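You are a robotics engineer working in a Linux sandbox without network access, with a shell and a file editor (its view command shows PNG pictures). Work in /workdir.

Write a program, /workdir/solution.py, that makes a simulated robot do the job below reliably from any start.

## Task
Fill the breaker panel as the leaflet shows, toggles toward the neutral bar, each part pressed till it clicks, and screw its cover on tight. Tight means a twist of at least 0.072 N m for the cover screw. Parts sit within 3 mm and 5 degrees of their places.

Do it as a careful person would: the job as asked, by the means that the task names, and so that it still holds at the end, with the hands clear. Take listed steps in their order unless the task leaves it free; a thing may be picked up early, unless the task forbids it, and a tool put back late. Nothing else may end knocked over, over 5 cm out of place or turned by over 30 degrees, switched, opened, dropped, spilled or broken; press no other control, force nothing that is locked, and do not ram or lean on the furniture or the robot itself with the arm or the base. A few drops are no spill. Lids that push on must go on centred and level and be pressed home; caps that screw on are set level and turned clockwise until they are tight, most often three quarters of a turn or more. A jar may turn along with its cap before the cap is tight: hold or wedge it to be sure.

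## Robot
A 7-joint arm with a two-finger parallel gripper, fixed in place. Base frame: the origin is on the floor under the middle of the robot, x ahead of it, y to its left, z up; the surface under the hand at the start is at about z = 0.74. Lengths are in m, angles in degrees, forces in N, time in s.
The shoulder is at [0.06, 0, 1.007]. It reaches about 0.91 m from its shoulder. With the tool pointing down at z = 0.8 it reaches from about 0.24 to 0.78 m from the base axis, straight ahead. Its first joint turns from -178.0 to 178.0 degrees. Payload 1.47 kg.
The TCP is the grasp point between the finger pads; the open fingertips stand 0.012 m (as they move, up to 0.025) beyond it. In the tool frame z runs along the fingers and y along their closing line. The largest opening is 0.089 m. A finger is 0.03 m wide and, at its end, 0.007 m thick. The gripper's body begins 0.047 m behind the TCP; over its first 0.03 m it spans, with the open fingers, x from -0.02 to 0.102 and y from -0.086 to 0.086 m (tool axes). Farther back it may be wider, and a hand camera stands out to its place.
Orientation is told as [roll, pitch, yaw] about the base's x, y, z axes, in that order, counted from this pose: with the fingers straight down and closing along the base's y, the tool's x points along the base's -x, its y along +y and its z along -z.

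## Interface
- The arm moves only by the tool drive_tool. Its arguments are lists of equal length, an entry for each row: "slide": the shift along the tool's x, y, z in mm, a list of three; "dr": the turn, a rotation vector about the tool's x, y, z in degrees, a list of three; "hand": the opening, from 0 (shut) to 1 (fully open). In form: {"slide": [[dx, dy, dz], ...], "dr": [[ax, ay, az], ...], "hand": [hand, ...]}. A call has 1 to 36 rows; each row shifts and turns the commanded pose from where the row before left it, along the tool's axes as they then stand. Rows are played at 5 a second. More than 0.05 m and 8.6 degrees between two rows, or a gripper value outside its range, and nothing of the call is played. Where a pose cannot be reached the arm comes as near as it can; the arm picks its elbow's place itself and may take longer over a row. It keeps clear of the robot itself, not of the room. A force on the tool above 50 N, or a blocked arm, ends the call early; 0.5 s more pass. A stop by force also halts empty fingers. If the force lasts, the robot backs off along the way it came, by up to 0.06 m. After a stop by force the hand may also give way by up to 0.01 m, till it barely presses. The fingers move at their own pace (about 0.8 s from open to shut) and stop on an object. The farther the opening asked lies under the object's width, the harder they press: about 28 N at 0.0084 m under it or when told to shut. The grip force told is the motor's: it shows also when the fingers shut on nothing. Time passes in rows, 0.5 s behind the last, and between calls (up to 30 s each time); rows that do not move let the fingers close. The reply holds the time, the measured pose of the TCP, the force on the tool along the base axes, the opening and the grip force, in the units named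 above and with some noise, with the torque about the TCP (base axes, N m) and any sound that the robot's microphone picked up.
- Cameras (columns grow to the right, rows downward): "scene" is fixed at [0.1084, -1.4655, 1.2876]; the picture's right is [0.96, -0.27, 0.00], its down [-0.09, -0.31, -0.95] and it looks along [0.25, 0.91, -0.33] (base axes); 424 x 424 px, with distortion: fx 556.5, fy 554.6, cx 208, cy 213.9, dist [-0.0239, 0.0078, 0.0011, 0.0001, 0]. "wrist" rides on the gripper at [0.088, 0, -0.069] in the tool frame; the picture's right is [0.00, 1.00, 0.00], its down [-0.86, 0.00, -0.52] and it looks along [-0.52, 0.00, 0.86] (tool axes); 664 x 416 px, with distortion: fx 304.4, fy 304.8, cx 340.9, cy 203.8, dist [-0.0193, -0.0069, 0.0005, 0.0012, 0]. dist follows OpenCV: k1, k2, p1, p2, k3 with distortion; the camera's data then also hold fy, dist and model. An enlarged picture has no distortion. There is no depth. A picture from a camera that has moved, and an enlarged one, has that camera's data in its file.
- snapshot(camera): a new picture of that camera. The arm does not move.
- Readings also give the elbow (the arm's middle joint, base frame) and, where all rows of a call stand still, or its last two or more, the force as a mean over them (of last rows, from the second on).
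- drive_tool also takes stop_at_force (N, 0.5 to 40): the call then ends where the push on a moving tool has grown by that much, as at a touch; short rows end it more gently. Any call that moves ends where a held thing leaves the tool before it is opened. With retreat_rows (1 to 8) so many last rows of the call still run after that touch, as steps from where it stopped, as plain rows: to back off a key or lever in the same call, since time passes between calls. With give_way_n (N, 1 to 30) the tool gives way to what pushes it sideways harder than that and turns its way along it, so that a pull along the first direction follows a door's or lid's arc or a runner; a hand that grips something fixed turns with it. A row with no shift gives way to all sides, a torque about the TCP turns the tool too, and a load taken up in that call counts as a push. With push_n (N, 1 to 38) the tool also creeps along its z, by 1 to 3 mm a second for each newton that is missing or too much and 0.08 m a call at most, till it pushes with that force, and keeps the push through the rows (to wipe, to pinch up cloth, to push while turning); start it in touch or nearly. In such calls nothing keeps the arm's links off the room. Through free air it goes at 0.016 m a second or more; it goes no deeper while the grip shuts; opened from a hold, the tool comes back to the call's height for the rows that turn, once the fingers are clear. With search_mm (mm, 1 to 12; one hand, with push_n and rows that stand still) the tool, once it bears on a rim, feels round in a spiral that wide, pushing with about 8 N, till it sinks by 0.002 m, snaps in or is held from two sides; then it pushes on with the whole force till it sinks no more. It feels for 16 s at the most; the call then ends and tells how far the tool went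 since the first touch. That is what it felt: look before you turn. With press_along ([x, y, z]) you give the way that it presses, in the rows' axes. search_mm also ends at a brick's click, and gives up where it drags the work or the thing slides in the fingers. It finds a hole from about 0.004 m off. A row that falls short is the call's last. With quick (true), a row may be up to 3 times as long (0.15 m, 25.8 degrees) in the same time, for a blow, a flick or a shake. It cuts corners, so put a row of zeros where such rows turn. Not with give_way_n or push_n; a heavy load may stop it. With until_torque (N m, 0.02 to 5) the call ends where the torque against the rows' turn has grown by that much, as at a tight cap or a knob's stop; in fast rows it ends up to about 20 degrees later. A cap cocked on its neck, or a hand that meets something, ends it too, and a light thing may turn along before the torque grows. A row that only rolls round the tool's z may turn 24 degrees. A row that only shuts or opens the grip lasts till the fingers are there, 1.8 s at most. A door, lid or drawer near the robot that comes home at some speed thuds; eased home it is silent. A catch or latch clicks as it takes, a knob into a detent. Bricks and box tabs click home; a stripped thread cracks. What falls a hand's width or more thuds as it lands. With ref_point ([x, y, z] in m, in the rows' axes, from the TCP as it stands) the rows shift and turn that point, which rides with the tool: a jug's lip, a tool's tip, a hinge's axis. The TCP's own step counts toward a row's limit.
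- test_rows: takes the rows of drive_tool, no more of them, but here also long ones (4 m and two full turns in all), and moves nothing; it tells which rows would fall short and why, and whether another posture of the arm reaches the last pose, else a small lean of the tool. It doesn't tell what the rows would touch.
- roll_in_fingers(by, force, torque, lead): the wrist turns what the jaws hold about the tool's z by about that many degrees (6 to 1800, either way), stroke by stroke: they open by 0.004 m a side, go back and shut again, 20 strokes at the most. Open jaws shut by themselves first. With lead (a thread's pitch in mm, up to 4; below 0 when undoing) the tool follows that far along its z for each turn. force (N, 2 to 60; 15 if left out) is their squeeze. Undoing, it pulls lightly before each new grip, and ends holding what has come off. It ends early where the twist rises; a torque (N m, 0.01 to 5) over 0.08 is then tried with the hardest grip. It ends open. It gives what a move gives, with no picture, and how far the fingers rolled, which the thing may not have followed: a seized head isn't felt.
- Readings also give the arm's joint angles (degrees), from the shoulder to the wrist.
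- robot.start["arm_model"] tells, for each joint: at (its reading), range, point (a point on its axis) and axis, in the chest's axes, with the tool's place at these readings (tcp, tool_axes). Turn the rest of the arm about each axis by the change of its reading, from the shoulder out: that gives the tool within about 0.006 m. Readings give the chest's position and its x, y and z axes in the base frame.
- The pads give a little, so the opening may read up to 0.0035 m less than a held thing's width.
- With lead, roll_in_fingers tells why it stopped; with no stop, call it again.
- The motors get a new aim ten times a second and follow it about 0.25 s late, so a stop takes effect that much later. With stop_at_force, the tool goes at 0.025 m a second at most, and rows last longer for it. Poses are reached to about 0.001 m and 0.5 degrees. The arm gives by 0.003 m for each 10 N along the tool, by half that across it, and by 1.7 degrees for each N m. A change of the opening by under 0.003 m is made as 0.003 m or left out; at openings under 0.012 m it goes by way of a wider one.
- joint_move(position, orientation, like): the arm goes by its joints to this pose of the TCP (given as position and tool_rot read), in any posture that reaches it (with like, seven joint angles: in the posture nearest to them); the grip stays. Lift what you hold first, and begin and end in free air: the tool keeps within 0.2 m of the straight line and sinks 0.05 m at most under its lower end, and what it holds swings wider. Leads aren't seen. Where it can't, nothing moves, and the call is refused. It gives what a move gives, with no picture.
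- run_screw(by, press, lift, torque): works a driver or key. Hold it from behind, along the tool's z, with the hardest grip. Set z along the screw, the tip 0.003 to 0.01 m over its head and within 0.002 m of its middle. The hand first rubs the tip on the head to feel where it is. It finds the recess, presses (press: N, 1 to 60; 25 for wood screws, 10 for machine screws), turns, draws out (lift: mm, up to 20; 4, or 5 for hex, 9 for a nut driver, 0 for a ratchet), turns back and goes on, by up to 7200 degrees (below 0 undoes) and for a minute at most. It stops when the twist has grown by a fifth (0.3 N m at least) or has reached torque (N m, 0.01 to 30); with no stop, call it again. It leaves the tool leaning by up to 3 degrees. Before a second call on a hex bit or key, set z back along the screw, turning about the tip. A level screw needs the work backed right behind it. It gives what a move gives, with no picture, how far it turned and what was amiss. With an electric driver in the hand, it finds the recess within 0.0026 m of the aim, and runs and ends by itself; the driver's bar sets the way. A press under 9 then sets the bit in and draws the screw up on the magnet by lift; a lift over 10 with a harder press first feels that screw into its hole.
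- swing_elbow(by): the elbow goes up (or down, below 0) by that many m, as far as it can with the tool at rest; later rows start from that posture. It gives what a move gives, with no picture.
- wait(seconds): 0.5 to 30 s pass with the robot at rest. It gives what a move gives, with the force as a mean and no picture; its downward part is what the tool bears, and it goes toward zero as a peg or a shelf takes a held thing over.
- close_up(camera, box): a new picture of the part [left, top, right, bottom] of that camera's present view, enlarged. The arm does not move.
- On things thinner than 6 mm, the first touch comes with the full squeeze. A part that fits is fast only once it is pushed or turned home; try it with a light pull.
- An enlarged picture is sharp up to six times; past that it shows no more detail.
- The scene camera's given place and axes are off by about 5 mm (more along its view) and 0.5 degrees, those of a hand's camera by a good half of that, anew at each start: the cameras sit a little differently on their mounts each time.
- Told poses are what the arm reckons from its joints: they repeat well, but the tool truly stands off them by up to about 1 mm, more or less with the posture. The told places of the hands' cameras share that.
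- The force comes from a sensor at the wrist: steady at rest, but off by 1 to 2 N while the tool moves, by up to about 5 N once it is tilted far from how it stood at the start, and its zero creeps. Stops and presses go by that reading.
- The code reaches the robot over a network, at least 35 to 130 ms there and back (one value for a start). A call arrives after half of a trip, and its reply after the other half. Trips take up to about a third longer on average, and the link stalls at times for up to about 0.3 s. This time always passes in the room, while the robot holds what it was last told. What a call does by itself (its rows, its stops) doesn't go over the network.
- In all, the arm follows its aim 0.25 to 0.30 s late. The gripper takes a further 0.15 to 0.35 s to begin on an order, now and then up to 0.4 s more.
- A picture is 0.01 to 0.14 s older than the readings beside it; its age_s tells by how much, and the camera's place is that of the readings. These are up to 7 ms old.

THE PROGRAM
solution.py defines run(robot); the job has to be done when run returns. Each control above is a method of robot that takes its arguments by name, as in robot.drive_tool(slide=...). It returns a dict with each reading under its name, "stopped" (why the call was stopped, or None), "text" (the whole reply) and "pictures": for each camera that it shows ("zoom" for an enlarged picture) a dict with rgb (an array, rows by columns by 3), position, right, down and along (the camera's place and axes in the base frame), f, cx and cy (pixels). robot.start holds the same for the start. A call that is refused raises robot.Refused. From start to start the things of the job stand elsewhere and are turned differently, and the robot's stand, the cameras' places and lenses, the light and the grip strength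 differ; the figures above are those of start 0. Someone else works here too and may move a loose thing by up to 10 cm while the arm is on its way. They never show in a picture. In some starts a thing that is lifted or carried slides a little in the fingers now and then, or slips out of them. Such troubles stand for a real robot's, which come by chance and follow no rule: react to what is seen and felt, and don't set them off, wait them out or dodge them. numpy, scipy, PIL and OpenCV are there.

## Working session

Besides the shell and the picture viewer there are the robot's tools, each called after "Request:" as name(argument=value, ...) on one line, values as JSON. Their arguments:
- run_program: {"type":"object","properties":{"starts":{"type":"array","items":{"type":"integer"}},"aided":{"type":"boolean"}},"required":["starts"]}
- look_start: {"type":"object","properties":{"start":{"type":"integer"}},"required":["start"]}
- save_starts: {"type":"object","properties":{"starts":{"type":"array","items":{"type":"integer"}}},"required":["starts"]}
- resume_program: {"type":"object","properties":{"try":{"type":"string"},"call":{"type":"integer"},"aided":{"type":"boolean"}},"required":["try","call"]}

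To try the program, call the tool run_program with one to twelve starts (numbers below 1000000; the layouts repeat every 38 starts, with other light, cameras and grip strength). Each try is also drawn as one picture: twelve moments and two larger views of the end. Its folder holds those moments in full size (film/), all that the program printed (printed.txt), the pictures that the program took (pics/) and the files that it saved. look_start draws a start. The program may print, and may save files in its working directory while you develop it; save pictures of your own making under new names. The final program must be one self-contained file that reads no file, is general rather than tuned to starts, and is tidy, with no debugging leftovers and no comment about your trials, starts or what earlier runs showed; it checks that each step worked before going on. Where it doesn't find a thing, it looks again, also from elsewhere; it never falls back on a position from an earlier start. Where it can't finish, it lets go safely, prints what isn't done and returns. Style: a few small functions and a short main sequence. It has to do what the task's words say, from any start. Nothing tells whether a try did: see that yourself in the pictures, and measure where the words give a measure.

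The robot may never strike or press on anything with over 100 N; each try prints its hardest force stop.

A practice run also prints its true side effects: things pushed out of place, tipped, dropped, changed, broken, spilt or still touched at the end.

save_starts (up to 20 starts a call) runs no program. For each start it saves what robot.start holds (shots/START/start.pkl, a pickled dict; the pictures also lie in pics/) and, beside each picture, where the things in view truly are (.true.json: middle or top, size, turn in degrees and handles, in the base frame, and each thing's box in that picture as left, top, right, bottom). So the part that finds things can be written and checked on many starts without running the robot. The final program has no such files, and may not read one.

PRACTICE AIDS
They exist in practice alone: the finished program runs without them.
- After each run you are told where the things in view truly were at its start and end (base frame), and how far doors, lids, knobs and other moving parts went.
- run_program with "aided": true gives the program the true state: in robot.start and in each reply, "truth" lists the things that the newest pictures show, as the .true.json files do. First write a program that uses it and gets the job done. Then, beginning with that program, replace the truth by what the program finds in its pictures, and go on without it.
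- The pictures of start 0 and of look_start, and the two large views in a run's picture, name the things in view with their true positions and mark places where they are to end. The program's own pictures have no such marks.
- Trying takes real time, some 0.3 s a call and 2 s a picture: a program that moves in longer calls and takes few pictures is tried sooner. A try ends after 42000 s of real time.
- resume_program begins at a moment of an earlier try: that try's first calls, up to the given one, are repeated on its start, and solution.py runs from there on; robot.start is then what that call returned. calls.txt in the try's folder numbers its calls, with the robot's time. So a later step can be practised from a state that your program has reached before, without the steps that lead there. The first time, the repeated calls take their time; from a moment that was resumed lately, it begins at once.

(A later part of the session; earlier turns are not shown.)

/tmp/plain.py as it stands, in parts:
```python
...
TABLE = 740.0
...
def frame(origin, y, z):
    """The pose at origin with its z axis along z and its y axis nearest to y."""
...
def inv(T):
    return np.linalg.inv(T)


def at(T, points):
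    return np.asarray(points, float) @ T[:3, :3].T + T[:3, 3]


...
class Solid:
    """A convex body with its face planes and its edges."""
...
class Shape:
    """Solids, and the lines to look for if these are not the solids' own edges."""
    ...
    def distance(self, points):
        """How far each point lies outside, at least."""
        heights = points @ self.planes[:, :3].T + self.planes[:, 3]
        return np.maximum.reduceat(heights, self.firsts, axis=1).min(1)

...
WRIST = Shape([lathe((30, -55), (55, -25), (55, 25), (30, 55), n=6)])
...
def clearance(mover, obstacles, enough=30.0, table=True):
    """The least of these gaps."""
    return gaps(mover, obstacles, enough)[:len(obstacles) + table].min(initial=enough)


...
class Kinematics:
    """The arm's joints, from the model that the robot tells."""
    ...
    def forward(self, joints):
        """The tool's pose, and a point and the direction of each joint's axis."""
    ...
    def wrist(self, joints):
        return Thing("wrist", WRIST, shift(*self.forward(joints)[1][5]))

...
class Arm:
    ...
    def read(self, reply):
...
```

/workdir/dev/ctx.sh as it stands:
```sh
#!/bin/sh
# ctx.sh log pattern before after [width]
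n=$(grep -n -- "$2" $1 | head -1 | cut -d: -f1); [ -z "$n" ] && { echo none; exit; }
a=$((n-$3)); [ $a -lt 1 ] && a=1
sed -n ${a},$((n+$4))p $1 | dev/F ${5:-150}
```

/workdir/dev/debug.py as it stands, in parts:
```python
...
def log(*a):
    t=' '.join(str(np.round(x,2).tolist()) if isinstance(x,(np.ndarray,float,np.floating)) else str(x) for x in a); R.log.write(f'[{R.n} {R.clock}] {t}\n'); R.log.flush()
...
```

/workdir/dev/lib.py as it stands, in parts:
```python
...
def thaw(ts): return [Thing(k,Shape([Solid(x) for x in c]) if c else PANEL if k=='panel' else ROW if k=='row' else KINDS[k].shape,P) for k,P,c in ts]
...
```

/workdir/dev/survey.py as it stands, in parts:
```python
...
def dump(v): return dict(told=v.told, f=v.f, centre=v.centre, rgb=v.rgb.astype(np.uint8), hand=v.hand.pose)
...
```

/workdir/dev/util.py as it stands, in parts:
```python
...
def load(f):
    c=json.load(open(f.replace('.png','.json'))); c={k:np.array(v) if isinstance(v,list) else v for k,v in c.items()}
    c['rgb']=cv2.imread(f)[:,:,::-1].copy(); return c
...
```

Request:
run_program(starts=[243,244,245,246,247,248,249,250,251,252])

```text
start 243: the program ran to its end; ended at 1821 s after 876 calls; force stops 0; side effects: none; picture: runs/065_start243/film.png
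truly, at the start (base frame, m): panel cover middle [0.436, 0.327, 0.75], turned -22.0 degrees; fifteen amp breaker middle [0.67, 0.052, 0.752], turned -14.0 degrees; twenty amp breaker middle [0.34, -0.42, 0.752], turned 121.0 degrees; thirty amp breaker middle [0.527, -0.334, 0.752], turned -134.0 degrees; blank filler middle [0.548, -0.21, 0.752], turned 146.0 degrees; twenty amp breaker middle [0.352, -0.148, 0.752], turned -159.0 degrees; fifteen amp breaker middle [0.442, -0.18, 0.776], turned 107.0 degrees; twenty amp breaker middle [0.471, -0.522, 0.752], turned 128.0 degrees; neutral bar middle [0.673, 0.188, 0.746], turned 92.0 degrees; cover screw middle [0.408, -0.314, 0.743], turned 122.0 degrees; cover screw middle [0.434, -0.375, 0.743], turned 164.0 degrees; cross screwdriver middle [0.652, -0.284, 0.755], turned -98.0 degrees; breaker panel leaflet middle [0.84, -0.057, 0.873], turned -93.0 degrees
truly, at the end (base frame, m): panel cover middle [0.51, -0.031, 0.802], turned -90.0 degrees; fifteen amp breaker middle [0.535, -0.081, 0.782], turned -90.0 degrees; twenty amp breaker middle [0.535, -0.055, 0.782], turned -90.0 degrees; thirty amp breaker middle [0.535, -0.005, 0.782], turned -90.0 degrees; blank filler middle [0.535, -0.03, 0.777], turned 90.0 degrees; twenty amp breaker middle [0.535, 0.021, 0.782], turned -90.0 degrees; fifteen amp breaker middle [0.535, 0.046, 0.782], turned -90.0 degrees; twenty amp breaker middle [0.535, -0.106, 0.782], turned -90.0 degrees; cover screw middle [0.535, -0.139, 0.79], turned -84.0 degrees; cover screw middle [0.535, 0.079, 0.79], turned 97.0 degrees; cross screwdriver middle [0.652, -0.284, 0.755], turned -98.0 degrees; breaker panel leaflet middle [0.84, -0.057, 0.873], turned -93.0 degrees
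The panel is filled and closed.
clicks 8

start 244: the program ran to its end; ended at 2060 s after 1000 calls; force stops 0; side effects: none; picture: runs/065_start244/film.png
truly, at the start (base frame, m): panel cover middle [0.128, 0.582, 0.75], turned -114.0 degrees; fifteen amp breaker middle [0.567, 0.041, 0.752], turned -56.0 degrees; twenty amp breaker middle [0.72, -0.006, 0.752], turned 15.0 degrees; thirty amp breaker middle [0.613, 0.179, 0.752], turned -68.0 degrees; blank filler middle [0.576, 0.397, 0.752], turned -134.0 degrees; twenty amp breaker middle [0.622, -0.096, 0.752], turned -34.0 degrees; fifteen amp breaker middle [0.366, 0.172, 0.752], turned -135.0 degrees; twenty amp breaker middle [0.452, 0.083, 0.752], turned -70.0 degrees; neutral bar middle [0.274, 0.715, 0.746], turned 137.0 degrees; cover screw middle [0.526, 0.141, 0.743], turned -99.0 degrees; cover screw middle [0.655, 0.049, 0.743], turned -157.0 degrees; cross screwdriver middle [0.711, 0.238, 0.755], turned -38.0 degrees
truly, at the end (base frame, m): panel cover middle [0.418, 0.375, 0.802], turned -45.0 degrees; fifteen amp breaker middle [0.471, 0.356, 0.782], turned -45.0 degrees; twenty amp breaker middle [0.489, 0.338, 0.782], turned -45.0 degrees; thirty amp breaker middle [0.417, 0.41, 0.782], turned -45.0 degrees; blank filler middle [0.435, 0.392, 0.777], turned -45.0 degrees; twenty amp breaker middle [0.453, 0.374, 0.782], turned -45.0 degrees; fifteen amp breaker middle [0.381, 0.446, 0.782], turned -45.0 degrees; twenty amp breaker middle [0.399, 0.428, 0.782], turned -45.0 degrees; cover screw middle [0.358, 0.469, 0.79], turned 157.0 degrees; cover screw middle [0.512, 0.315, 0.79], turned -39.0 degrees; cross screwdriver middle [0.711, 0.238,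 0.755], turned -38.0 degrees; breaker panel leaflet middle [0.565, 0.651, 0.873], turned -53.0 degrees
Trouble: something is in the way to the blue part.
Trouble: the green part has slipped out.
Trouble: the white part has slipped out.
Trouble: the red part did not click.
The panel is filled and closed.
clicks 8

start 245: the program ran to its end; ended at 2449 s after 1130 calls; force stops 0; side effects: none; picture: runs/065_start245/film.png
truly, at the start (base frame, m): panel cover middle [0.533, 0.283, 0.75], turned -4.0 degrees; fifteen amp breaker middle [0.349, -0.321, 0.752], turned -91.0 degrees; twenty amp breaker middle [0.341, -0.11, 0.752], turned -64.0 degrees; thirty amp breaker middle [0.481, -0.547, 0.752], turned 99.0 degrees; blank filler middle [0.352, -0.556, 0.752], turned 159.0 degrees; twenty amp breaker middle [0.695, -0.434, 0.752], turned 102.0 degrees; fifteen amp breaker middle [0.335, -0.218, 0.752], turned -162.0 degrees; twenty amp breaker middle [0.487, -0.303, 0.752], turned 2.0 degrees; neutral bar middle [0.672, -0.059, 0.746], turned 133.0 degrees; cover screw middle [0.484, -0.4, 0.743], turned -108.0 degrees; cover screw middle [0.327, -0.399, 0.744], turned -157.0 degrees
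truly, at the end (base frame, m): panel cover middle [0.51, -0.081, 0.802], turned -90.0 degrees; fifteen amp breaker middle [0.535, -0.131, 0.782], turned -90.0 degrees; twenty amp breaker middle [0.535, -0.029, 0.782], turned -90.0 degrees; thirty amp breaker middle [0.535, -0.055, 0.782], turned -90.0 degrees; blank filler middle [0.535, -0.08, 0.777], turned -90.0 degrees; twenty amp breaker middle [0.535, -0.156, 0.782], turned -90.0 degrees; fifteen amp breaker middle [0.535, -0.004, 0.782], turned -90.0 degrees; twenty amp breaker middle [0.535, -0.105, 0.782], turned -90.0 degrees; cover screw middle [0.535, -0.189, 0.79], turned -107.0 degrees; cover screw middle [0.535, 0.029, 0.79], turned 58.0 degrees; cross screwdriver middle [0.588, -0.331, 0.755], turned -73.0 degrees; breaker panel leaflet middle [0.84, -0.012, 0.873], turned -87.0 degrees
Trouble: the bar part has slipped out.
Trouble: the bar part could not be gripped where it lay.
Trouble: the bar part could not be gripped where it lay.
Trouble: the bar part has slipped out.
Trouble: the red part has slipped out.
Trouble: the red part is not where it was.
The panel is filled and closed.
clicks 8

start 246: the program ran to its end; ended at 1885 s after 938 calls; force stops 0; side effects: none; picture: runs/065_start246/film.png
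truly, at the start (base frame, m): panel cover middle [0.392, 0.247, 0.75], turned -101.0 degrees; fifteen amp breaker middle [0.607, -0.169, 0.752], turned -50.0 degrees; twenty amp breaker middle [0.294, -0.029, 0.752], turned 86.0 degrees; thirty amp breaker middle [0.298, -0.168, 0.752], turned 61.0 degrees; blank filler middle [0.288, -0.562, 0.752], turned 28.0 degrees; twenty amp breaker middle [0.611, -0.551, 0.752], turned -25.0 degrees; fifteen amp breaker middle [0.296, -0.439, 0.752], turned -5.0 degrees; twenty amp breaker middle [0.333, -0.299, 0.752], turned 101.0 degrees; neutral bar middle [0.594, 0.1, 0.746], turned 36.0 degrees; cover screw middle [0.339, -0.372, 0.743], turned -176.0 degrees; cover screw middle [0.395, -0.245, 0.743], turned 157.0 degrees; cross screwdriver middle [0.539, -0.351, 0.755], turned -67.0 degrees
truly, at the end (base frame, m): panel cover middle [0.461, -0.081, 0.802], turned -90.0 degrees; fifteen amp breaker middle [0.485, -0.131, 0.782], turned -90.0 degrees; twenty amp breaker middle [0.485, -0.029, 0.782], turned -90.0 degrees; thirty amp breaker middle [0.485, -0.055, 0.782], turned -90.0 degrees; blank filler middle [0.485, -0.08, 0.777], turned -90.0 degrees; twenty amp breaker middle [0.485, -0.156, 0.782], turned -90.0 degrees; fifteen amp breaker middle [0.485, -0.004, 0.782], turned -90.0 degrees; twenty amp breaker middle [0.485, -0.105, 0.782], turned -90.0 degrees; cover screw middle [0.485, -0.189, 0.79], turned -118.0 degrees; cover screw middle [0.485, 0.029, 0.79], turned 96.0 degrees; cross screwdriver middle [0.539, -0.351, 0.755], turned -67.0 degrees; breaker panel leaflet middle [0.781, -0.09, 0.873], turned -91.0 degrees
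Trouble: the fingers missed the bar part.
Trouble: the cover part has slipped out.
Trouble: the cover part has slipped out.
The panel is filled and closed.
clicks 8

start 247: the program ran to its end; ended at 2449 s after 1180 calls; force stops 1, the hardest at 50 N; side effects: none; picture: runs/065_start247/film.png
truly, at the start (base frame, m): panel cover middle [0.436, 0.362, 0.75], turned -55.0 degrees; fifteen amp breaker middle [0.295, -0.089, 0.752], turned 14.0 degrees; twenty amp breaker middle [0.339, -0.379, 0.752], turned 97.0 degrees; thirty amp breaker middle [0.614, -0.117, 0.752], turned -6.0 degrees; blank filler middle [0.324, -0.252, 0.752], turned 165.0 degrees; twenty amp breaker middle [0.502, -0.293, 0.752], turned -143.0 degrees; fifteen amp breaker middle [0.441, -0.172, 0.752], turned 69.0 degrees; twenty amp breaker middle [0.291, 0.029, 0.752], turned 142.0 degrees; neutral bar middle [0.626, 0.286, 0.746], turned 76.0 degrees; cover screw middle [0.416, -0.262, 0.744], turned -7.0 degrees; cover screw middle [0.436, -0.42, 0.744], turned -129.0 degrees
truly, at the end (base frame, m): panel cover middle [0.46, 0.02, 0.802], turned -90.0 degrees; fifteen amp breaker middle [0.485, 0.096, 0.782], turned -90.0 degrees; twenty amp breaker middle [0.485, -0.005, 0.782], turned -90.0 degrees; thirty amp breaker middle [0.485, 0.045, 0.782], turned -90.0 degrees; blank filler middle [0.485, 0.02, 0.777], turned 90.0 degrees; twenty amp breaker middle [0.485, -0.056, 0.782], turned -90.0 degrees; fifteen amp breaker middle [0.485, -0.031, 0.782], turned -90.0 degrees; twenty amp breaker middle [0.485, 0.071, 0.782], turned -90.0 degrees; cover screw middle [0.485, -0.089, 0.79], turned -87.0 degrees; cover screw middle [0.485, 0.129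, 0.79], turned 97.0 degrees; cross screwdriver middle [0.625, -0.287, 0.755], turned -90.0 degrees; breaker panel leaflet middle [0.794, -0.06, 0.873], turned -89.0 degrees
Trouble: the bar part has slipped out.
Trouble: the fingers missed the bar part.
Trouble: the green part has slipped out.
Trouble: the blue part has slipped out.
Trouble: the blue part has slipped out.
Trouble: the red part has slipped out.
Trouble: row 1 steps farther than a row can; nothing moved.
The panel is filled and closed.
clicks 8

start 248: the program ran to its end; ended at 2192 s after 1074 calls; force stops 0; side effects: none; picture: runs/065_start248/film.png
truly, at the start (base frame, m): panel cover middle [0.393, 0.215, 0.75], turned -17.0 degrees; fifteen amp breaker middle [0.377, -0.598, 0.752], turned -59.0 degrees; twenty amp breaker middle [0.338, -0.462, 0.752], turned -132.0 degrees; thirty amp breaker middle [0.292, -0.164, 0.752], turned 156.0 degrees; blank filler middle [0.587, -0.607, 0.752], turned 128.0 degrees; twenty amp breaker middle [0.363, -0.357, 0.752], turned -96.0 degrees; fifteen amp breaker middle [0.302, -0.284, 0.752], turned 19.0 degrees; twenty amp breaker middle [0.607, -0.246, 0.752], turned 113.0 degrees; neutral bar middle [0.67, 0.147, 0.746], turned -49.0 degrees; cover screw middle [0.41, -0.199, 0.747], turned -118.0 degrees; cover screw middle [0.576, -0.414, 0.744], turned -55.0 degrees; breaker panel leaflet middle [0.783, -0.128, 0.873], turned -92.0 degrees
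truly, at the end (base frame, m): panel cover middle [0.459, -0.13, 0.802], turned -90.0 degrees; fifteen amp breaker middle [0.485, -0.181, 0.782], turned -90.0 degrees; twenty amp breaker middle [0.485, -0.155, 0.782], turned -90.0 degrees; thirty amp breaker middle [0.485, -0.105, 0.782], turned -90.0 degrees; blank filler middle [0.485, -0.13, 0.777], turned 90.0 degrees; twenty amp breaker middle [0.485, -0.079, 0.782], turned -90.0 degrees; fifteen amp breaker middle [0.485, -0.054, 0.782], turned -90.0 degrees; twenty amp breaker middle [0.485, -0.206, 0.782], turned -90.0 degrees; cover screw middle [0.485, -0.021, 0.79], turned 157.0 degrees; cover screw middle [0.485, -0.239, 0.79], turned 12.0 degrees; cross screwdriver middle [0.633, -0.441, 0.755], turned -95.0 degrees; breaker panel leaflet middle [0.783, -0.128, 0.873], turned -92.0 degrees
Trouble: the white part did not come down as it should.
Trouble: the red part has slipped out.
Trouble: the red part has slipped out.
Trouble: the screw part has slipped out.
Trouble: the screw part could not be gripped where it lay.
The panel is filled and closed.
clicks 8

start 249: the program ran to its end; ended at 2184 s after 1038 calls; force stops 0; side effects: none; picture: runs/065_start249/film.png
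truly, at the start (base frame, m): panel cover middle [0.023, 0.659, 0.75], turned 113.0 degrees; fifteen amp breaker middle [0.239, 0.335, 0.752], turned 161.0 degrees; twenty amp breaker middle [0.52, 0.247, 0.752], turned -31.0 degrees; thirty amp breaker middle [0.548, 0.004, 0.752], turned -39.0 degrees; blank filler middle [0.423, 0.214, 0.752], turned -173.0 degrees; twenty amp breaker middle [0.691, 0.08, 0.752], turned -47.0 degrees; fifteen amp breaker middle [0.501, 0.392, 0.776], turned -27.0 degrees; twenty amp breaker middle [0.472, 0.106, 0.752], turned 155.0 degrees; neutral bar middle [0.307, 0.625, 0.746], turned 44.0 degrees; cover screw middle [0.353, 0.244, 0.743], turned -63.0 degrees; cover screw middle [0.466, 0.304, 0.744], turned 147.0 degrees; cross screwdriver middle [0.648, 0.306, 0.755], turned -50.0 degrees
truly, at the end (base frame, m): panel cover middle [0.348, 0.445, 0.802], turned -45.0 degrees; fifteen amp breaker middle [0.4, 0.427, 0.782], turned -45.0 degrees; twenty amp breaker middle [0.382, 0.445, 0.782], turned -45.0 degrees; thirty amp breaker middle [0.346, 0.481, 0.782], turned -45.0 degrees; blank filler middle [0.364, 0.463, 0.777], turned -45.0 degrees; twenty amp breaker middle [0.418, 0.409, 0.782], turned -45.0 degrees; fifteen amp breaker middle [0.31, 0.517, 0.782], turned -45.0 degrees; twenty amp breaker middle [0.328, 0.499, 0.782], turned -45.0 degrees; cover screw middle [0.287, 0.54, 0.79], turned 131.0 degrees; cover screw middle [0.441, 0.386, 0.79], turned 106.0 degrees; cross screwdriver middle [0.648, 0.306, 0.755], turned -50.0 degrees; breaker panel leaflet middle [0.531, 0.7, 0.873], turned -42.0 degrees
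Trouble: the red part is not where it was.
Trouble: the green part has slipped out.
Trouble: no green part is in sight.
Trouble: the red part has slipped out.
Trouble: the screw part has slipped out.
The panel is filled and closed.
clicks 8

start 250: the program ran to its end; ended at 2054 s after 1010 calls; force stops 0; side effects: none; picture: runs/065_start250/film.png
truly, at the start (base frame, m): panel cover middle [0.526, 0.485, 0.75], turned -112.0 degrees; fifteen amp breaker middle [0.533, -0.188, 0.752], turned 92.0 degrees; twenty amp breaker middle [0.492, -0.381, 0.752], turned 139.0 degrees; thirty amp breaker middle [0.439, 0.083, 0.752], turned 6.0 degrees; blank filler middle [0.731, -0.382, 0.752], turned 115.0 degrees; twenty amp breaker middle [0.438, -0.184, 0.752], turned 143.0 degrees; fifteen amp breaker middle [0.457, -0.071, 0.752], turned -169.0 degrees; twenty amp breaker middle [0.624, -0.12, 0.752], turned 134.0 degrees; neutral bar middle [0.709, 0.416, 0.746], turned -74.0 degrees; cover screw middle [0.452, -0.307, 0.744], turned -176.0 degrees; cover screw middle [0.588, -0.031, 0.744], turned 44.0 degrees
truly, at the end (base frame, m): panel cover middle [0.611, 0.12, 0.802], turned -90.0 degrees; fifteen amp breaker middle [0.635, 0.069, 0.782], turned -90.0 degrees; twenty amp breaker middle [0.635, 0.044, 0.782], turned -90.0 degrees; thirty amp breaker middle [0.635, 0.145, 0.782], turned -90.0 degrees; blank filler middle [0.635, 0.12, 0.777], turned 90.0 degrees; twenty amp breaker middle [0.635, 0.171, 0.782], turned -90.0 degrees; fifteen amp breaker middle [0.635, 0.196, 0.782], turned -90.0 degrees; twenty amp breaker middle [0.635, 0.095, 0.782], turned -90.0 degrees; cover screw middle [0.635, 0.011, 0.79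], turned -121.0 degrees; cross screwdriver middle [0.772, -0.163, 0.755], turned -68.0 degrees; breaker panel leaflet middle [0.894, 0.224, 0.873], turned -80.0 degrees
Trouble: the white part has slipped out.
Trouble: the red part has slipped out.
Trouble: the blue part has slipped out.
The panel is filled and closed.
clicks 8

start 251: the program ran to its end; ended at 2140 s after 1037 calls; force stops 0; side effects: none; picture: runs/065_start251/film.png
truly, at the start (base frame, m): panel cover middle [0.129, 0.577, 0.75], turned -129.0 degrees; fifteen amp breaker middle [0.415, 0.181, 0.752], turned -127.0 degrees; twenty amp breaker middle [0.566, 0.212, 0.752], turned -119.0 degrees; thirty amp breaker middle [0.567, 0.034, 0.752], turned 171.0 degrees; blank filler middle [0.317, 0.263, 0.752], turned -177.0 degrees; twenty amp breaker middle [0.761, 0.07, 0.752], turned -118.0 degrees; fifteen amp breaker middle [0.57, 0.434, 0.752], turned 119.0 degrees; twenty amp breaker middle [0.524, 0.152, 0.752], turned -127.0 degrees; neutral bar middle [0.273, 0.74, 0.746], turned 131.0 degrees; cover screw middle [0.521, 0.32, 0.743], turned -47.0 degrees; cover screw middle [0.585, -0.067, 0.743], turned 178.0 degrees; cross screwdriver middle [0.719, 0.316, 0.755], turned -33.0 degrees
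truly, at the end (base frame, m): panel cover middle [0.383, 0.41, 0.802], turned -45.0 degrees; fifteen amp breaker middle [0.346, 0.482, 0.782], turned -45.0 degrees; twenty amp breaker middle [0.418, 0.41, 0.782], turned -45.0 degrees; thirty amp breaker middle [0.382, 0.446, 0.782], turned -45.0 degrees; blank filler middle [0.4, 0.428, 0.777], turned -45.0 degrees; twenty amp breaker middle [0.453, 0.374, 0.782], turned -45.0 degrees; fifteen amp breaker middle [0.436, 0.392, 0.782], turned -45.0 degrees; twenty amp breaker middle [0.364, 0.464, 0.782], turned -45.0 degrees; cover screw middle [0.477, 0.351, 0.79], turned -39.0 degrees; cover screw middle [0.323, 0.505, 0.79], turned 160.0 degrees; cross screwdriver middle [0.719, 0.316, 0.755], turned -33.0 degrees; breaker panel leaflet middle [0.633, 0.629, 0.873], turned -43.0 degrees
Trouble: the fingers missed the bar part.
Trouble: the screw part could not be gripped where it lay.
The panel is filled and closed.
clicks 8

start 252: the program ran to its end; ended at 1899 s after 929 calls; force stops 0; side effects: none; picture: runs/065_start252/film.png
truly, at the start (base frame, m): panel cover middle [0.448, 0.329, 0.75], turned 162.0 degrees; fifteen amp breaker middle [0.657, -0.064, 0.752], turned -165.0 degrees; twenty amp breaker middle [0.354, -0.078, 0.752], turned -133.0 degrees; thirty amp breaker middle [0.59, -0.219, 0.752], turned -126.0 degrees; blank filler middle [0.53, -0.459, 0.752], turned 9.0 degrees; twenty amp breaker middle [0.422, -0.188, 0.752], turned -94.0 degrees; fifteen amp breaker middle [0.419, -0.483, 0.752], turned -28.0 degrees; twenty amp breaker middle [0.665, 0.104, 0.752], turned -169.0 degrees; neutral bar middle [0.631, 0.237, 0.746], turned 85.0 degrees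; cover screw middle [0.434, -0.264, 0.744], turned -147.0 degrees; cover screw middle [0.341, -0.34, 0.743], turned -115.0 degrees; cross screwdriver middle [0.631, -0.229, 0.755], turned -103.0 degrees; breaker panel leaflet middle [0.828, -0.015, 0.873], turned -89.0 degrees
truly, at the end (base frame, m): panel cover middle [0.51, 0.02, 0.802], turned -90.0 degrees; fifteen amp breaker middle [0.535, -0.031, 0.782], turned -90.0 degrees; twenty amp breaker middle [0.535, 0.071, 0.782], turned -90.0 degrees; thirty amp breaker middle [0.535, 0.045, 0.782], turned -90.0 degrees; blank filler middle [0.535, 0.02, 0.777], turned -90.0 degrees; twenty amp breaker middle [0.535, -0.005, 0.782], turned -90.0 degrees; fifteen amp breaker middle [0.535, 0.096, 0.782], turned -90.0 degrees; twenty amp breaker middle [0.535, -0.056, 0.782], turned -90.0 degrees; cover screw middle [0.535, 0.129, 0.79], turned 97.0 degrees; cover screw middle [0.535, -0.089, 0.79], turned -123.0 degrees; cross screwdriver middle [0.631, -0.229, 0.755], turned -103.0 degrees; breaker panel leaflet middle [0.828, -0.015, 0.873], turned -89.0 degrees
Trouble: the green part could not be gripped where it lay.
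The panel is filled and closed.
clicks 8
```

```bash
cd /workdir; dev/ctx.sh runs/065_start247/log.txt 'refused drive' 10 6 200; echo; grep -n -E 'head_height|has_screw|STEP tighten' runs/065_start250/log.txt; ls runs/065_start250/film; grep -n 'stopped' runs/065_start247/log.txt | grep -v 'changed by\|torque grew' | dev/F 260 | head
```

```text
  787 1620.9 drive8  [477.8, 136.4, 820.4] [0.2, 0.0, -40.8] F[0.2, -0.3, -0.6] w14.8 
  788 1622.5 drive2  [477.6, 136.1, 820.4] [0.1, 0.0, -40.9] F[-0.21, -0.62, -0.38] w8.7 
  789 1625.8 drive14 {'ut': 0.072} [493.1, 136.1, 819.8] [-0.2, 0.1, -138.8] F[-1.2, -1.4, 0.1] w8.7 
  790 1627.2 drive2  [493.7, 136.8, 820.0] [-0.2, 0.1, -138.7] F[-0.62, -0.72, -0.36] w14.8 
  791 1629.4 drive8  [485.6, 140.3, 820.1] [-0.1, 0.0, -89.6] F[0.2, -0.1, -0.5] w14.8 
  792 1631.6 drive8  [477.7, 136.3, 820.3] [0.1, -0.1, -40.5] F[0.4, -0.3, -0.6] w14.8 
  793 1633.0 drive2  [477.5, 135.9, 820.1] [0.0, -0.1, -40.6] F[-0.27, -0.63, -0.42] w8.7 
  794 1636.9 drive14 {'ut': 0.072} [493.2, 136.0, 819.8] [0.1, -0.1, -138.7] F[-1.8, -2.5, 0.4] w8.7 
  795 1638.3 drive2  [493.8, 137.3, 820.2] [0.1, -0.2, -138.8] F[-0.46, -0.84, -0.12] w14.8 
  796 1639.0 drive8  [493.4, 137.1, 820.4] [0.1, -0.1, -138.8] F[-0.4, -0.7, -0.5] w14.8 ['stopped in row 1
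   refused drive_tool row 1 steps farther than a row can; nothing moved
  797 1640.5 drive2  [493.3, 137.1, 820.1] [0.1, -0.2, -138.8] F[-0.1, -0.29, -0.22] w26.9 
  798 1642.7 drive8  [493.7, 137.3, 895.3] [0.1, -0.2, -138.8] F[0.0, -0.5, -0.6] w26.9 
  799 1644.3 drive2  [493.9, 137.4, 895.4] [0.1, -0.1, -138.8] F[0.08, -0.33, -0.49] w0.0 
  800 1647.0 joint0  [305.2, 420.1, 1076.1] [0.2, 18.1, -179.8] F[0.1, 0.0, -0.8] w0.0 
  802 1649.2 joint0  [595.9, 420.0, 1075.7] [-0.1, 18.0, 179.8] F[0.1, -0.1, -0.9] w0.0 
  804 1651.9 joint0  [595.9, 41.4, 1075.2] [-0.2, 17.9, 180.0] F[0.0, -0.2, -0.6] w0.0 

610:[576 1120.0] has_screw True
664:[630 1213.3] has_screw True
665:[630 1213.3] STEP tighten 109.0
670:[634 1218.1] has_screw True
853:[816 1616.5] head_height 4.2
855:[817 1618.7] STEP tighten -109.0
860:[821 1623.6] has_screw True
1048:[1008 2050.7] head_height 4.2
00_0s.png
01_55s.png
02_131s.png
03_192s.png
04_300s.png
05_475s.png
06_736s.png
07_958s.png
08_1183s.png
09_1383s.png
10_1702s.png
11_2054s.png
43:  54 117.8 drive32  [622.6, 271.2, 826.6] [0.2, -36.4, 133.8] F[-0.6, -0.3, -0.1] w0.0 ['stopped in row 23: the held thing left the tool; the command']
211:  217 488.8 drive5  [545.5, 409.3, 791.1] [0.2, 75.3, -89.6] F[-0.7, -0.3, -0.2] w83.7 ['the forearm leant on something, up to 20 N', 'stopped in row 4: the arm was blocked (forearm on something ']
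262:  262 578.5 drive36  [586.8, 305.5, 850.9] [0.2, 0.0, -63.1] F[-0.1, -0.1, 0.3] w0.0 ['stopped in row 5: the held thing left the tool; the commande']
446:  425 888.3 drive13  [471.2, -102.2, 880.1] [-0.2, 0.2, 66.6] F[-0.2, -0.3, 0.6] w0.0 ['stopped in row 10: the held thing left the tool; the command']
475:  466 989.6 drive16  [331.2, -362.5, 802.8] [-0.1, -0.2, 120.1] F[0.6, -0.8, -0.1] w39.2 ['stopped in row 16: the held thing left the tool; the command']
582:  576 1234.5 drive36  [345.4, -359.5, 804.9] [0.1, -0.1, -153.5] F[0.7, -0.7, 0.6] w7.6 ['stopped in row 22: the held thing left the tool; the command']
808:  796 1639.0 drive8  [493.4, 137.1, 820.4] [0.1, -0.1, -138.8] F[-0.4, -0.7, -0.5] w14.8 ['stopped in row 1
```

View /workdir/runs/065_start250/film.png

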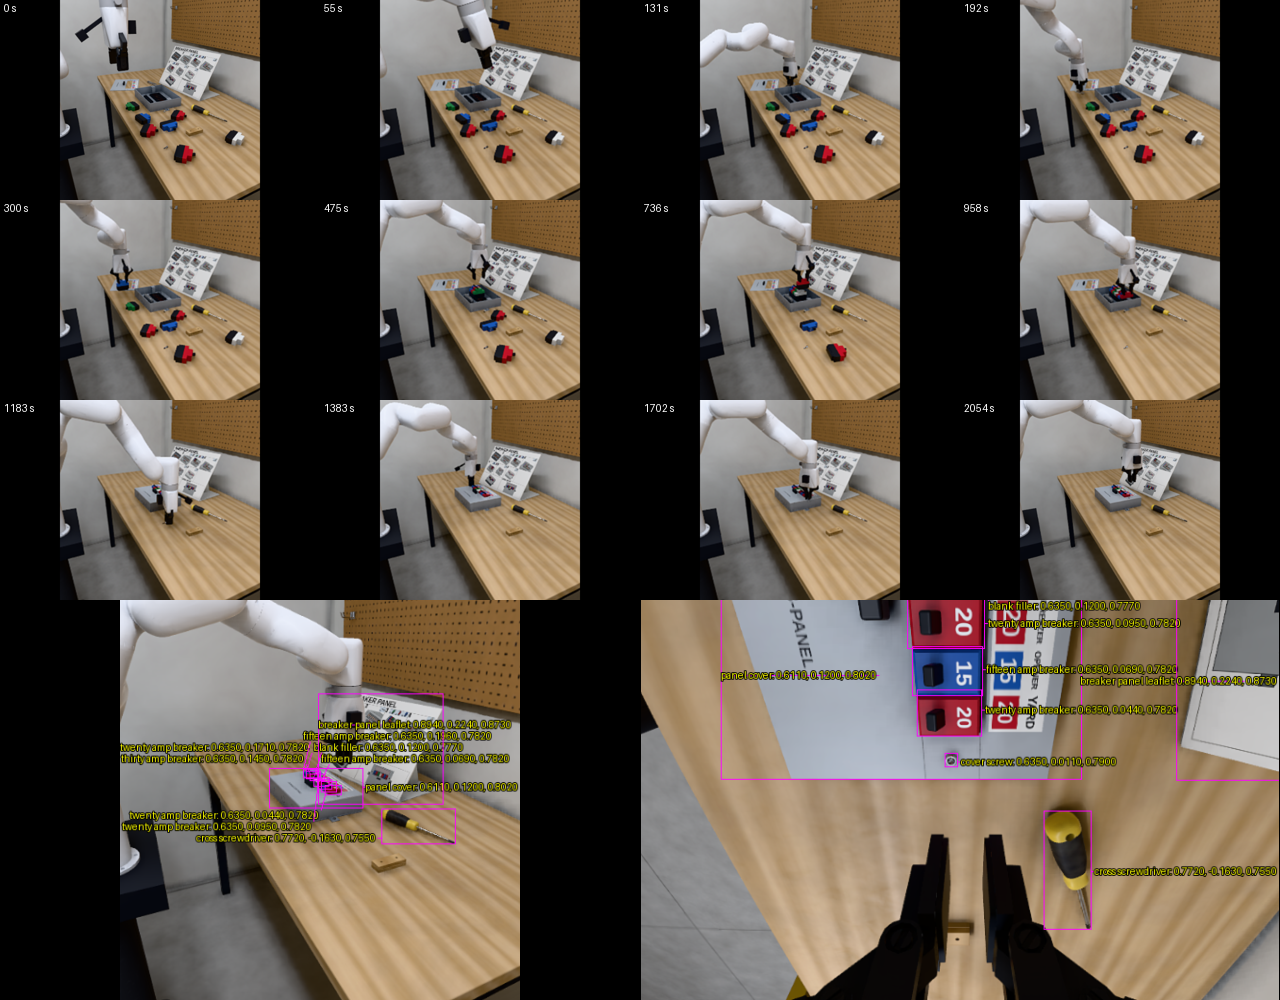

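```bash
cd /workdir && sed -n 200,216p runs/065_start247/log.txt | cut -c1-300; sed -n 808p runs/065_start247/log.txt | cut -c1-400; echo; grep -l 'leant' runs/0[56]*/log.txt; grep -h 'leant' runs/0[56]*/log.txt | dev/F 250; grep -n -E '^(217|796)[ :.]' runs/065_start247/calls.txt | cut -c1-400; head -3 runs/065_start247/calls.txt | cut -c1-300
```

```text
  206 460.1 joint0  [308.5, 16.0, 841.7] [-0.2, -15.3, 142.7] F[-0.2, -0.1, 0.1] M[0.0, -0.03, -0.01] w84.3 J[-1, -22, -2, 160, 10, 55, 28] 
[207 460.1] fit take red q 0.84 [0.8, -0.1, 0.0, -0.0, -0.0, -0.2]
  208 465.0 drive15 {'stop_at_force': 5} [294.0, 27.8, 770.0] [-0.1, -15.2, 142.7] F[0.0, 0.0, 0.3] M[-0.03, -0.01, -0.01] w84.3 J[2, -10, -1, 166, 15, 38, 25] 
  209 467.1 drive2  [293.7, 28.2, 770.0] [0.0, -15.2, 142.6] F[-0.04, 0.0, 0.11] M[-0.01, -0.01, -0.01] w72.0 J[2, -10, -1, 166, 15, 38, 25] 
  211 476.8 drive36  [550.1, 442.5, 878.4] [-0.1, 67.6, -90.2] F[-0.8, 0.0, -1.2] M[-0.01, -0.04, -0.11] w72.0 J[-27, 69, 72, 111, 15, 11, -96] 
  212 477.6 drive1  [550.2, 441.9, 878.8] [0.3, 75.1, -89.8] F[-0.5, -0.9, -1.6] M[0.08, -0.02, -0.08] w72.0 J[-30, 79, 76, 111, 14, 10, -102] 
[212 477.6] glide True cpu 1.48
[213 477.6] fit check_load red q 0.88 [-0.2, 0.0, 5.7, 0.0, 0.1, -0.0]
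  214 482.8 drive18 {'stop_at_force': 5} [549.6, 436.8, 789.5] [0.0, 75.1, -90.2] F[-0.7, -0.3, -1.2] M[-0.01, -0.03, -0.1] w72.0 J[-29, 90, 71, 107, 10, 11, -108] 
  215 486.1 drive13 {'stop_at_force': 2.5} [549.7, 437.4, 779.4] [-0.2, 75.1, -90.3] F[-0.4, -0.6, 0.3] M[0.04, -0.01, -0.06] w72.0 J[-29, 91, 71, 106, 9, 11, -109] ['stopped in row 13: the force on the tool changed by as much ']
  216 487.5 drive2  [549.7, 437.4, 779.4] [-0.2, 75.1, -90.3] F[-0.49, -0.34, -0.14] M[0.04, -0.02, -0.08] w83.7 J[-29, 91, 71, 106, 9, 11, -109] 
  217 488.8 drive5  [545.5, 409.3, 791.1] [0.2, 75.3, -89.6] F[-0.7, -0.3, -0.2] M[0.03, -0.02, -0.09] w83.7 J[-34, 89, 71, 111, 9, 12, -109] ['the forearm leant on something, up to 20 N', 'stopped in row 4: the arm was blocked (forearm on something ']
  218 491.0 drive8  [545.1, 410.1, 865.2] [0.1, 75.3, -89.6] F[-0.6, -0.4, -0.2] M[0.03, -0.02, -0.08] w83.7 J[-36, 81, 76, 115, 11, 12, -102] ['the forearm leant on something, up to 7 N']
[218 491.0] next_move red [550.0, 460.0, 775.0] w 38 play 12.0 flaw 0.0 slant 0.0 cpu 0.01
  219 492.4 drive2  [545.1, 410.2, 865.2] [0.1, 75.3, -89.6] F[-0.52, -0.31, -0.25] M[0.05, -0.02, -0.08] w49.6 J[-36, 81, 76, 115, 11, 12, -102] 
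  220 494.4 joint0  [516.1, 386.1, 914.3] [0.2, 75.3, -89.6] F[-0.5, -0.4, -0.3] M[0.05, -0.02, -0.08] w49.6 J[-44, 75, 80, 125, 12, 11, -98] 
  221 499.7 joint0  [326.7, 247.7, 1265.6] [-6.1, -5.4, 90.2] F[0.0, 0.2, 0.2] M[-0.03, 0.01, -0.01] w49.6 J[44, -17, -1, 86, 0, 103, 133] 
  796 1639.0 drive8  [493.4, 137.1, 820.4] [0.1, -0.1, -138.8] F[-0.4, -0.7, -0.5] M[0.09, -0.06, 0.0] w14.8 J[11, 10, 7, 131, -2, 39, -22] ['stopped in row 1: the force on the tool passed its limit at 50 N (the readings are from after the stop); the commanded pose is now the measured one']

runs/051_start24/log.txt
runs/052_start62/log.txt
runs/064_start242/log.txt
runs/065_start247/log.txt
  416 849.0 drive6 {'saf': 5} [671.0, 321.3, 790.6] [0.5, 74.8, -89.5] F[-0.7, -0.9, -1.5] w72.1 ['the forearm leant on something, up to 5 N']
  417 852.2 drive13 {'saf': 2.5} [675.9, 320.9, 791.7] [4.1, 75.5, -86.3] F[-0.8, -0.8, -1.7] w72.1 ['the forearm leant on something, up to 35 N']
  418 853.7 drive2  [676.1, 321.1, 791.0] [3.8, 75.4, -86.5] F[-0.56, -0.86, -0.78] w83.6 ['the forearm leant on something, up to 35 N']
  419 854.8 drive5  [672.6, 319.6, 792.2] [2.9, 75.6, -86.8] F[-0.5, -0.6, -0.1] w83.6 ['the forearm leant on something, up to 40 N', 'stopped in row 3: the arm was blocked (forearm on something ']
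  540 1068.4 drive7 {'saf': 5} [670.9, 322.9, 790.6] [1.1, 75.0, -89.0] F[0.9, 3.6, -4.0] w72.0 ['the forearm leant on something, up to 9 N']
  541 1071.7 drive13 {'saf': 2.5} [676.8, 321.0, 790.1] [5.2, 75.2, -85.5] F[0.8, 3.7, -3.9] w72.0 ['the forearm leant on something, up to 39 N']
  542 1073.3 drive2  [676.9, 321.0, 790.3] [5.0, 75.4, -85.5] F[0.76, 3.71, -3.07] w83.5 ['the forearm leant on something, up to 41 N']
  543 1074.3 drive5  [672.3, 317.9, 791.0] [3.7, 75.5, -86.0] F[0.9, 4.0, -3.6] w83.5 ['the forearm leant on something, up to 45 N', 'stopped in row 3: the arm was blocked (hand on something out']
  141 329.4 drive15 {'saf': 5} [642.6, 179.6, 814.6] [-0.3, -45.1, 122.1] F[0.9, -0.3, 0.1] w24.0 ['the wrist leant on something, up to 10 N']
  217 488.8 drive5  [545.5, 409.3, 791.1] [0.2, 75.3, -89.6] F[-0.7, -0.3, -0.2] w83.7 ['the forearm leant on something, up to 20 N', 'stopped in row 4: the arm was blocked (forearm on something ']
  218 491.0 drive8  [545.1, 410.1, 865.2] [0.1, 75.3, -89.6] F[-0.6, -0.4, -0.2] w83.7 ['the forearm leant on something, up to 7 N']
217:217 488.8 s drive_tool
796:796 1639.0 s drive_tool
1 1.0 s drive_tool
2 1.1 s close_up
3 7.7 s joint_move
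```

```bash
cd /workdir && ls shots | head -30 | tr '\n' ' '; sed -n 40,80p dev/lib.py | grep -n 'def ' ; cat > /tmp/t1.py <<'E'
exec(open('/workdir/dev/lib.py').read())
import re
st=pickle.load(open('shots/0/start.pkl','rb')); K=Kinematics(st)
print(K.points.round(), K.axes.round(2), np.degrees(K.zero))
for run in ['051_start24','052_start62','064_start242','065_start247']:
    V=pickle.load(open(f'runs/{run}/views.pkl','rb'))
    for l in open(f'runs/{run}/log.txt'):
        if 'leant' in l:
            n=int(l.split()[0]); J=np.radians(eval(re.search(r' J(\[[^]]*\])',l).group(1)))
            d=[v for v in V if v['n']<=n][-1]; ts=thaw(d['things'])
            T,P,A=K.forward(J)
            line=np.linspace(P[3],P[5],12)
            ds=[(round(t.shape.distance(at(inv(t.pose),line)).min()),int(t.shape.distance(at(inv(t.pose),line)).argmin()),t.kind) for t in ts]
            print(run,n,np.degrees(J).round(),'tcp',T[:3,3].round(),'elbow',P[3].round(),'p4',P[4].round(),'p5',P[5].round(),'p6',P[6].round(),sorted(ds)[:2],'wrist',round(clearance(K.wrist(J),ts),1))
            break
E
python3 /tmp/t1.py
```

```text
0 1 10 11 12 13 14 15 16 17 18 19 2 3 4 5 6 7 8 9 4:def thaw(ts): return [Thing(k,Shape([Solid(x) for x in c]) if c else PANEL if k=='panel' else ROW if k=='row' else KINDS[k].shape,P) for k,P,c in ts]
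5:def views_of(run,who='',lo=0,hi=10**9):
12:def label(im,t): cv2.putText(im,t,(4,16),0,.55,(0,255,255),1,cv2.LINE_AA); return im
[[  60.    0. 1007.]
 [  60.    0. 1007.]
 [  -5. -174. 1233.]
 [  38. -158. 1258.]
 [ 334.   26. 1300.]
 [ 334.   26. 1300.]
 [ 395.   72. 1203.]] [[ 0.    0.    1.  ]
 [-0.94  0.35  0.  ]
 [-0.22 -0.59  0.77]
 [-0.52  0.74  0.42]
 [ 0.79  0.6  -0.08]
 [-0.6   0.8  -0.  ]
 [ 0.   -0.   -1.  ]] [  69.49  -39.42  -41.62  126.77  -25.05   85.28 -142.72]
051_start24 416 [ -31.   86.   66.   84.   12.   38. -109.] tcp [669. 319. 791.] elbow [ 336. -110. 1006.] p4 [598.  87. 879.] p5 [598.  87. 879.] p6 [669. 175. 830.] [(74, 10, 'blue'), (74, 10, 'green')] wrist 21.4
052_start62 540 [ -30.   86.   66.   83.   13.   38. -110.] tcp [672. 325. 793.] elbow [ 338. -105. 1006.] p4 [600.  92. 880.] p5 [600.  92. 880.] p6 [672. 180. 832.] [(74, 10, 'blue'), (74, 10, 'green')] wrist 24.4
064_start242 141 [-4. 56. 12. 65. 29. 84. 53.] tcp [640. 178. 816.] elbow [ 332.   -8. 1128.] p4 [ 665.   26. 1023.] p5 [ 665.   26. 1023.] p6 [697.  89. 922.] [(179, 11, 'leaflet'), (182, 0, 'stand')] wrist 30.0
065_start247 217 [ -34.   89.   71.  111.    9.   12. -109.] tcp [547. 409. 795.] elbow [ 331. -123.  995.] p4 [474. 177. 881.] p5 [474. 177. 881.] p6 [547. 264. 833.] [(75, 11, 'blue'), (90, 11, 'panel')] wrist 30.0
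```

```bash
cd /workdir && cat > /tmp/t2.py <<'E'
exec(open('/workdir/dev/lib.py').read())
import re
st=pickle.load(open('shots/0/start.pkl','rb')); K=Kinematics(st)
out=[]
for run in sorted(glob.glob('runs/05[1-9]_*')+glob.glob('runs/06[245]_*')):
    if not os.path.exists(f'{run}/views.pkl'): continue
    V=pickle.load(open(f'{run}/views.pkl','rb')); last=None
    for l in open(f'{run}/log.txt'):
        m=re.search(r' J(\[[^]]*\])',l)
        if not m or not l.startswith('  '): continue
        n=int(l.split()[0]); J=np.radians(eval(m.group(1)))
        T,P,A=K.forward(J)
        if P[5][2]>940: continue
        d=[v for v in V if v['n']<=n]
        if not d: continue
        d=d[-1]
        if d is not last: ts=[t for t in thaw(d['things']) if t.kind not in('stand','leaflet')]; last=d; pts=np.vstack([at(t.pose,t.shape.points) for t in ts]) if ts else np.zeros((1,3))
        F=frame(P[5],A[4],A[5]); q=at(inv(F),pts); q=q[np.linalg.norm(q,axis=1)<260]
        out.append((run,n,'leant' in l,F,q.astype(np.float32),P[3]))
pickle.dump(out,open('/tmp/wr.pkl','wb')); print(len(out))
for run,n,le,F,q,e in out:
    if le: 
        k=np.argsort(np.linalg.norm(q*[1,.3,1],axis=1))[:3]
        print(run,n,'axis6 up',F[2,2].round(2),'elbow',at(inv(F),e).round(),q[k].round().tolist())
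E
python3 /tmp/t2.py
```

```text
2958
runs/051_start24 416 axis6 up 0.91 elbow [ -76. -343.  -16.] [[-18.0, 73.0, -66.0], [-22.0, 78.0, -64.0], [-22.0, 78.0, -64.0]]
runs/051_start24 417 axis6 up 0.92 elbow [ -76. -343.  -16.] [[-19.0, 66.0, -71.0], [-15.0, 62.0, -73.0], [-23.0, 71.0, -70.0]]
runs/051_start24 418 axis6 up 0.91 elbow [ -76. -343.  -16.] [[-17.0, 63.0, -65.0], [-21.0, 67.0, -63.0], [-13.0, 59.0, -66.0]]
runs/051_start24 419 axis6 up 0.91 elbow [ -76. -343.  -16.] [[-18.0, 68.0, -62.0], [-14.0, 64.0, -63.0], [-22.0, 72.0, -60.0]]
runs/052_start62 540 axis6 up 0.91 elbow [ -75. -343.  -17.] [[-17.0, 68.0, -68.0], [-21.0, 73.0, -67.0], [-21.0, 73.0, -67.0]]
runs/052_start62 541 axis6 up 0.91 elbow [ -75. -343.  -17.] [[-17.0, 63.0, -64.0], [-13.0, 58.0, -65.0], [-21.0, 67.0, -63.0]]
runs/052_start62 542 axis6 up 0.91 elbow [ -75. -343.  -17.] [[-17.0, 63.0, -64.0], [-13.0, 58.0, -65.0], [-21.0, 67.0, -63.0]]
runs/052_start62 543 axis6 up 0.91 elbow [ -75. -343.  -17.] [[-17.0, 65.0, -69.0], [-21.0, 69.0, -68.0], [-13.0, 61.0, -71.0]]
runs/065_start247 217 axis6 up 0.92 elbow [ -77. -343.  -12.] [[36.0, -49.0, -77.0], [37.0, -49.0, -77.0], [39.0, -49.0, -76.0]]
```

```bash
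cd /workdir && cat > /tmp/t3.py <<'E'
import pickle,numpy as np,cv2
out=pickle.load(open('/tmp/wr.pkl','rb'))
ims=[]
for (a,b,c,lim) in ((1,2,0,45),(0,2,1,None),(0,1,2,None)):
    im=np.full((520,520,3),255,np.uint8)
    for le in (False,True):
        for run,n,l,F,q,e in out:
            if l!=le or not len(q): continue
            if c==0: q=q[np.abs(q[:,0])<lim]
            if c==1: q=q[(q[:,1]>-200)&(q[:,1]<45)]
            if c==2: q=q[np.abs(q[:,2])<95]
            p=((q[:,[a,b]]*[1,-1])*1.3+260).astype(int); p=p[((p>=0)&(p<520)).all(1)]
            im[p[:,1],p[:,0]]=((0,0,255) if '247' in run else (255,0,0)) if le else (150,150,150)
    for k in range(-200,201,50): cv2.line(im,(int(260+1.3*k),255),(int(260+1.3*k),265),(0,0,0)); cv2.line(im,(255,int(260+1.3*k)),(265,int(260+1.3*k)),(0,0,0))
    cv2.putText(im,'xyz'[a]+'-'+'xyz'[b],(5,15),0,.5,(0,0,0)); ims.append(im)
cv2.imwrite('/tmp/a.png',np.hstack(ims))
E
python3 /tmp/t3.py
```

```text
(no output)
```

View /tmp/a.png

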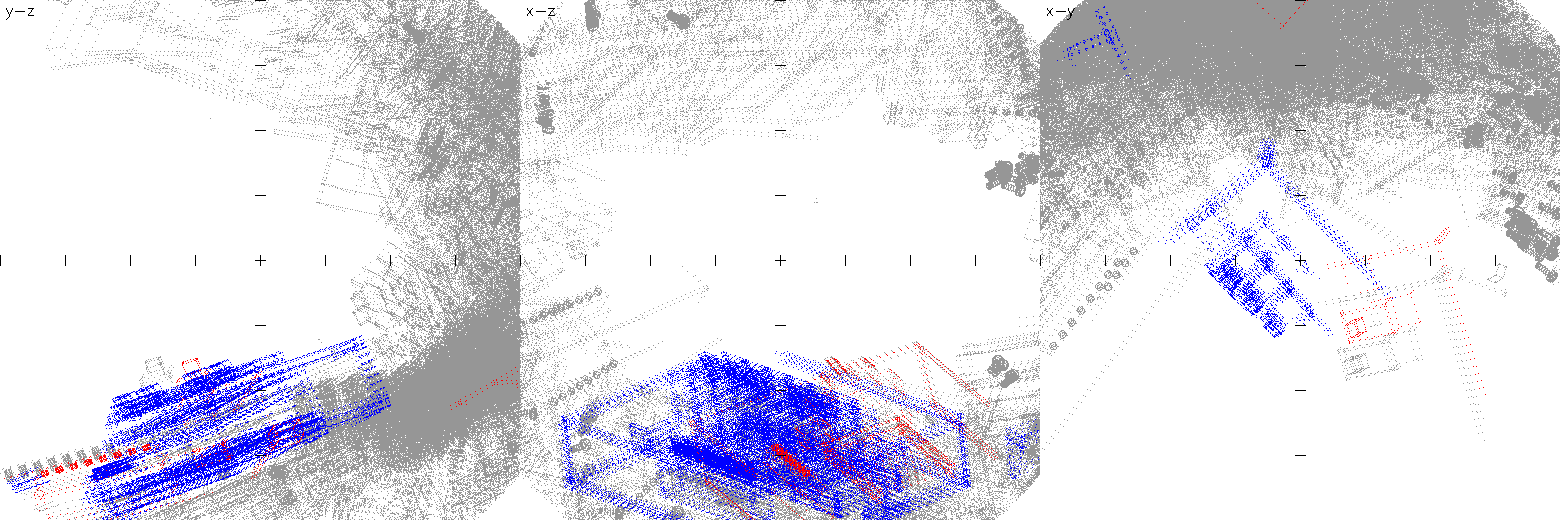

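```bash
cd /workdir && cat > /tmp/t4.py <<'E'
exec(open('/workdir/dev/lib.py').read())
out=pickle.load(open('/tmp/wr.pkl','rb'))
NEW=Shape([Solid([[x, y, z] for x in (-38, 38) for y, z in ((40, 45), (40, -60), (20, -82), (-100, -82), (-200, -45), (-200, 45))])])
print(len(NEW.points),len(WRIST.points))
res=collections.defaultdict(lambda:[99,99,99,0])
for run,n,le,F,q,e in out:
    new=NEW.distance(q).min() if len(q) else 99; tab=at(F,NEW.corners)[:,2].min()-TABLE
    old=min(WRIST.distance(q@F[:3,:3].T).min() if len(q) else 99,F[2,3]-55-TABLE)
    if le: print('leant',run,n,round(new),round(tab),round(old))
    elif min(new,tab)<15: r=res[run]; r[0]=min(r[0],round(new)); r[1]=min(r[1],round(tab)); r[2]=min(r[2],round(old)); r[3]+=1
for k,v in res.items(): print(k,v)
print(len({o[0] for o in out}))
E
python3 /tmp/t4.py
```

```text
322 346
leant runs/051_start24 416 -3 53 20
leant runs/051_start24 417 0 54 25
leant runs/051_start24 418 -5 48 21
leant runs/051_start24 419 -7 47 18
leant runs/052_start62 540 -2 54 23
leant runs/052_start62 541 -5 47 21
leant runs/052_start62 542 -5 47 21
leant runs/052_start62 543 -2 54 23
leant runs/065_start247 217 -2 50 35
runs/051_start20 [77, 10, 24, 2]
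runs/051_start95 [99, 12, 45, 1]
runs/052_start121 [99, 10, 44, 1]
runs/052_start123 [14, 2, 14, 3]
runs/052_start133 [4, 52, 7, 3]
runs/052_start58 [99, 9, 31, 2]
runs/053_start123 [8, 59, 37, 3]
runs/054_start123 [99, 6, 18, 1]
runs/054_start155 [99, 8, 37, 3]
runs/054_start159 [99, 14, 47, 2]
runs/054_start64 [30, -18, 14, 5]
runs/059_start123 [99, 2, 14, 1]
runs/059_start159 [99, 14, 47, 2]
runs/059_start203 [99, -13, 24, 5]
runs/062_start229 [99, 5, 35, 3]
runs/062_start231 [6, 6, 29, 4]
runs/064_start231 [99, -4, 26, 5]
runs/064_start239 [68, -2, 12, 5]
runs/064_start241 [99, -11, 25, 3]
runs/065_start243 [86, -31, 2, 6]
runs/065_start247 [-4, 40, 40, 3]
71
```

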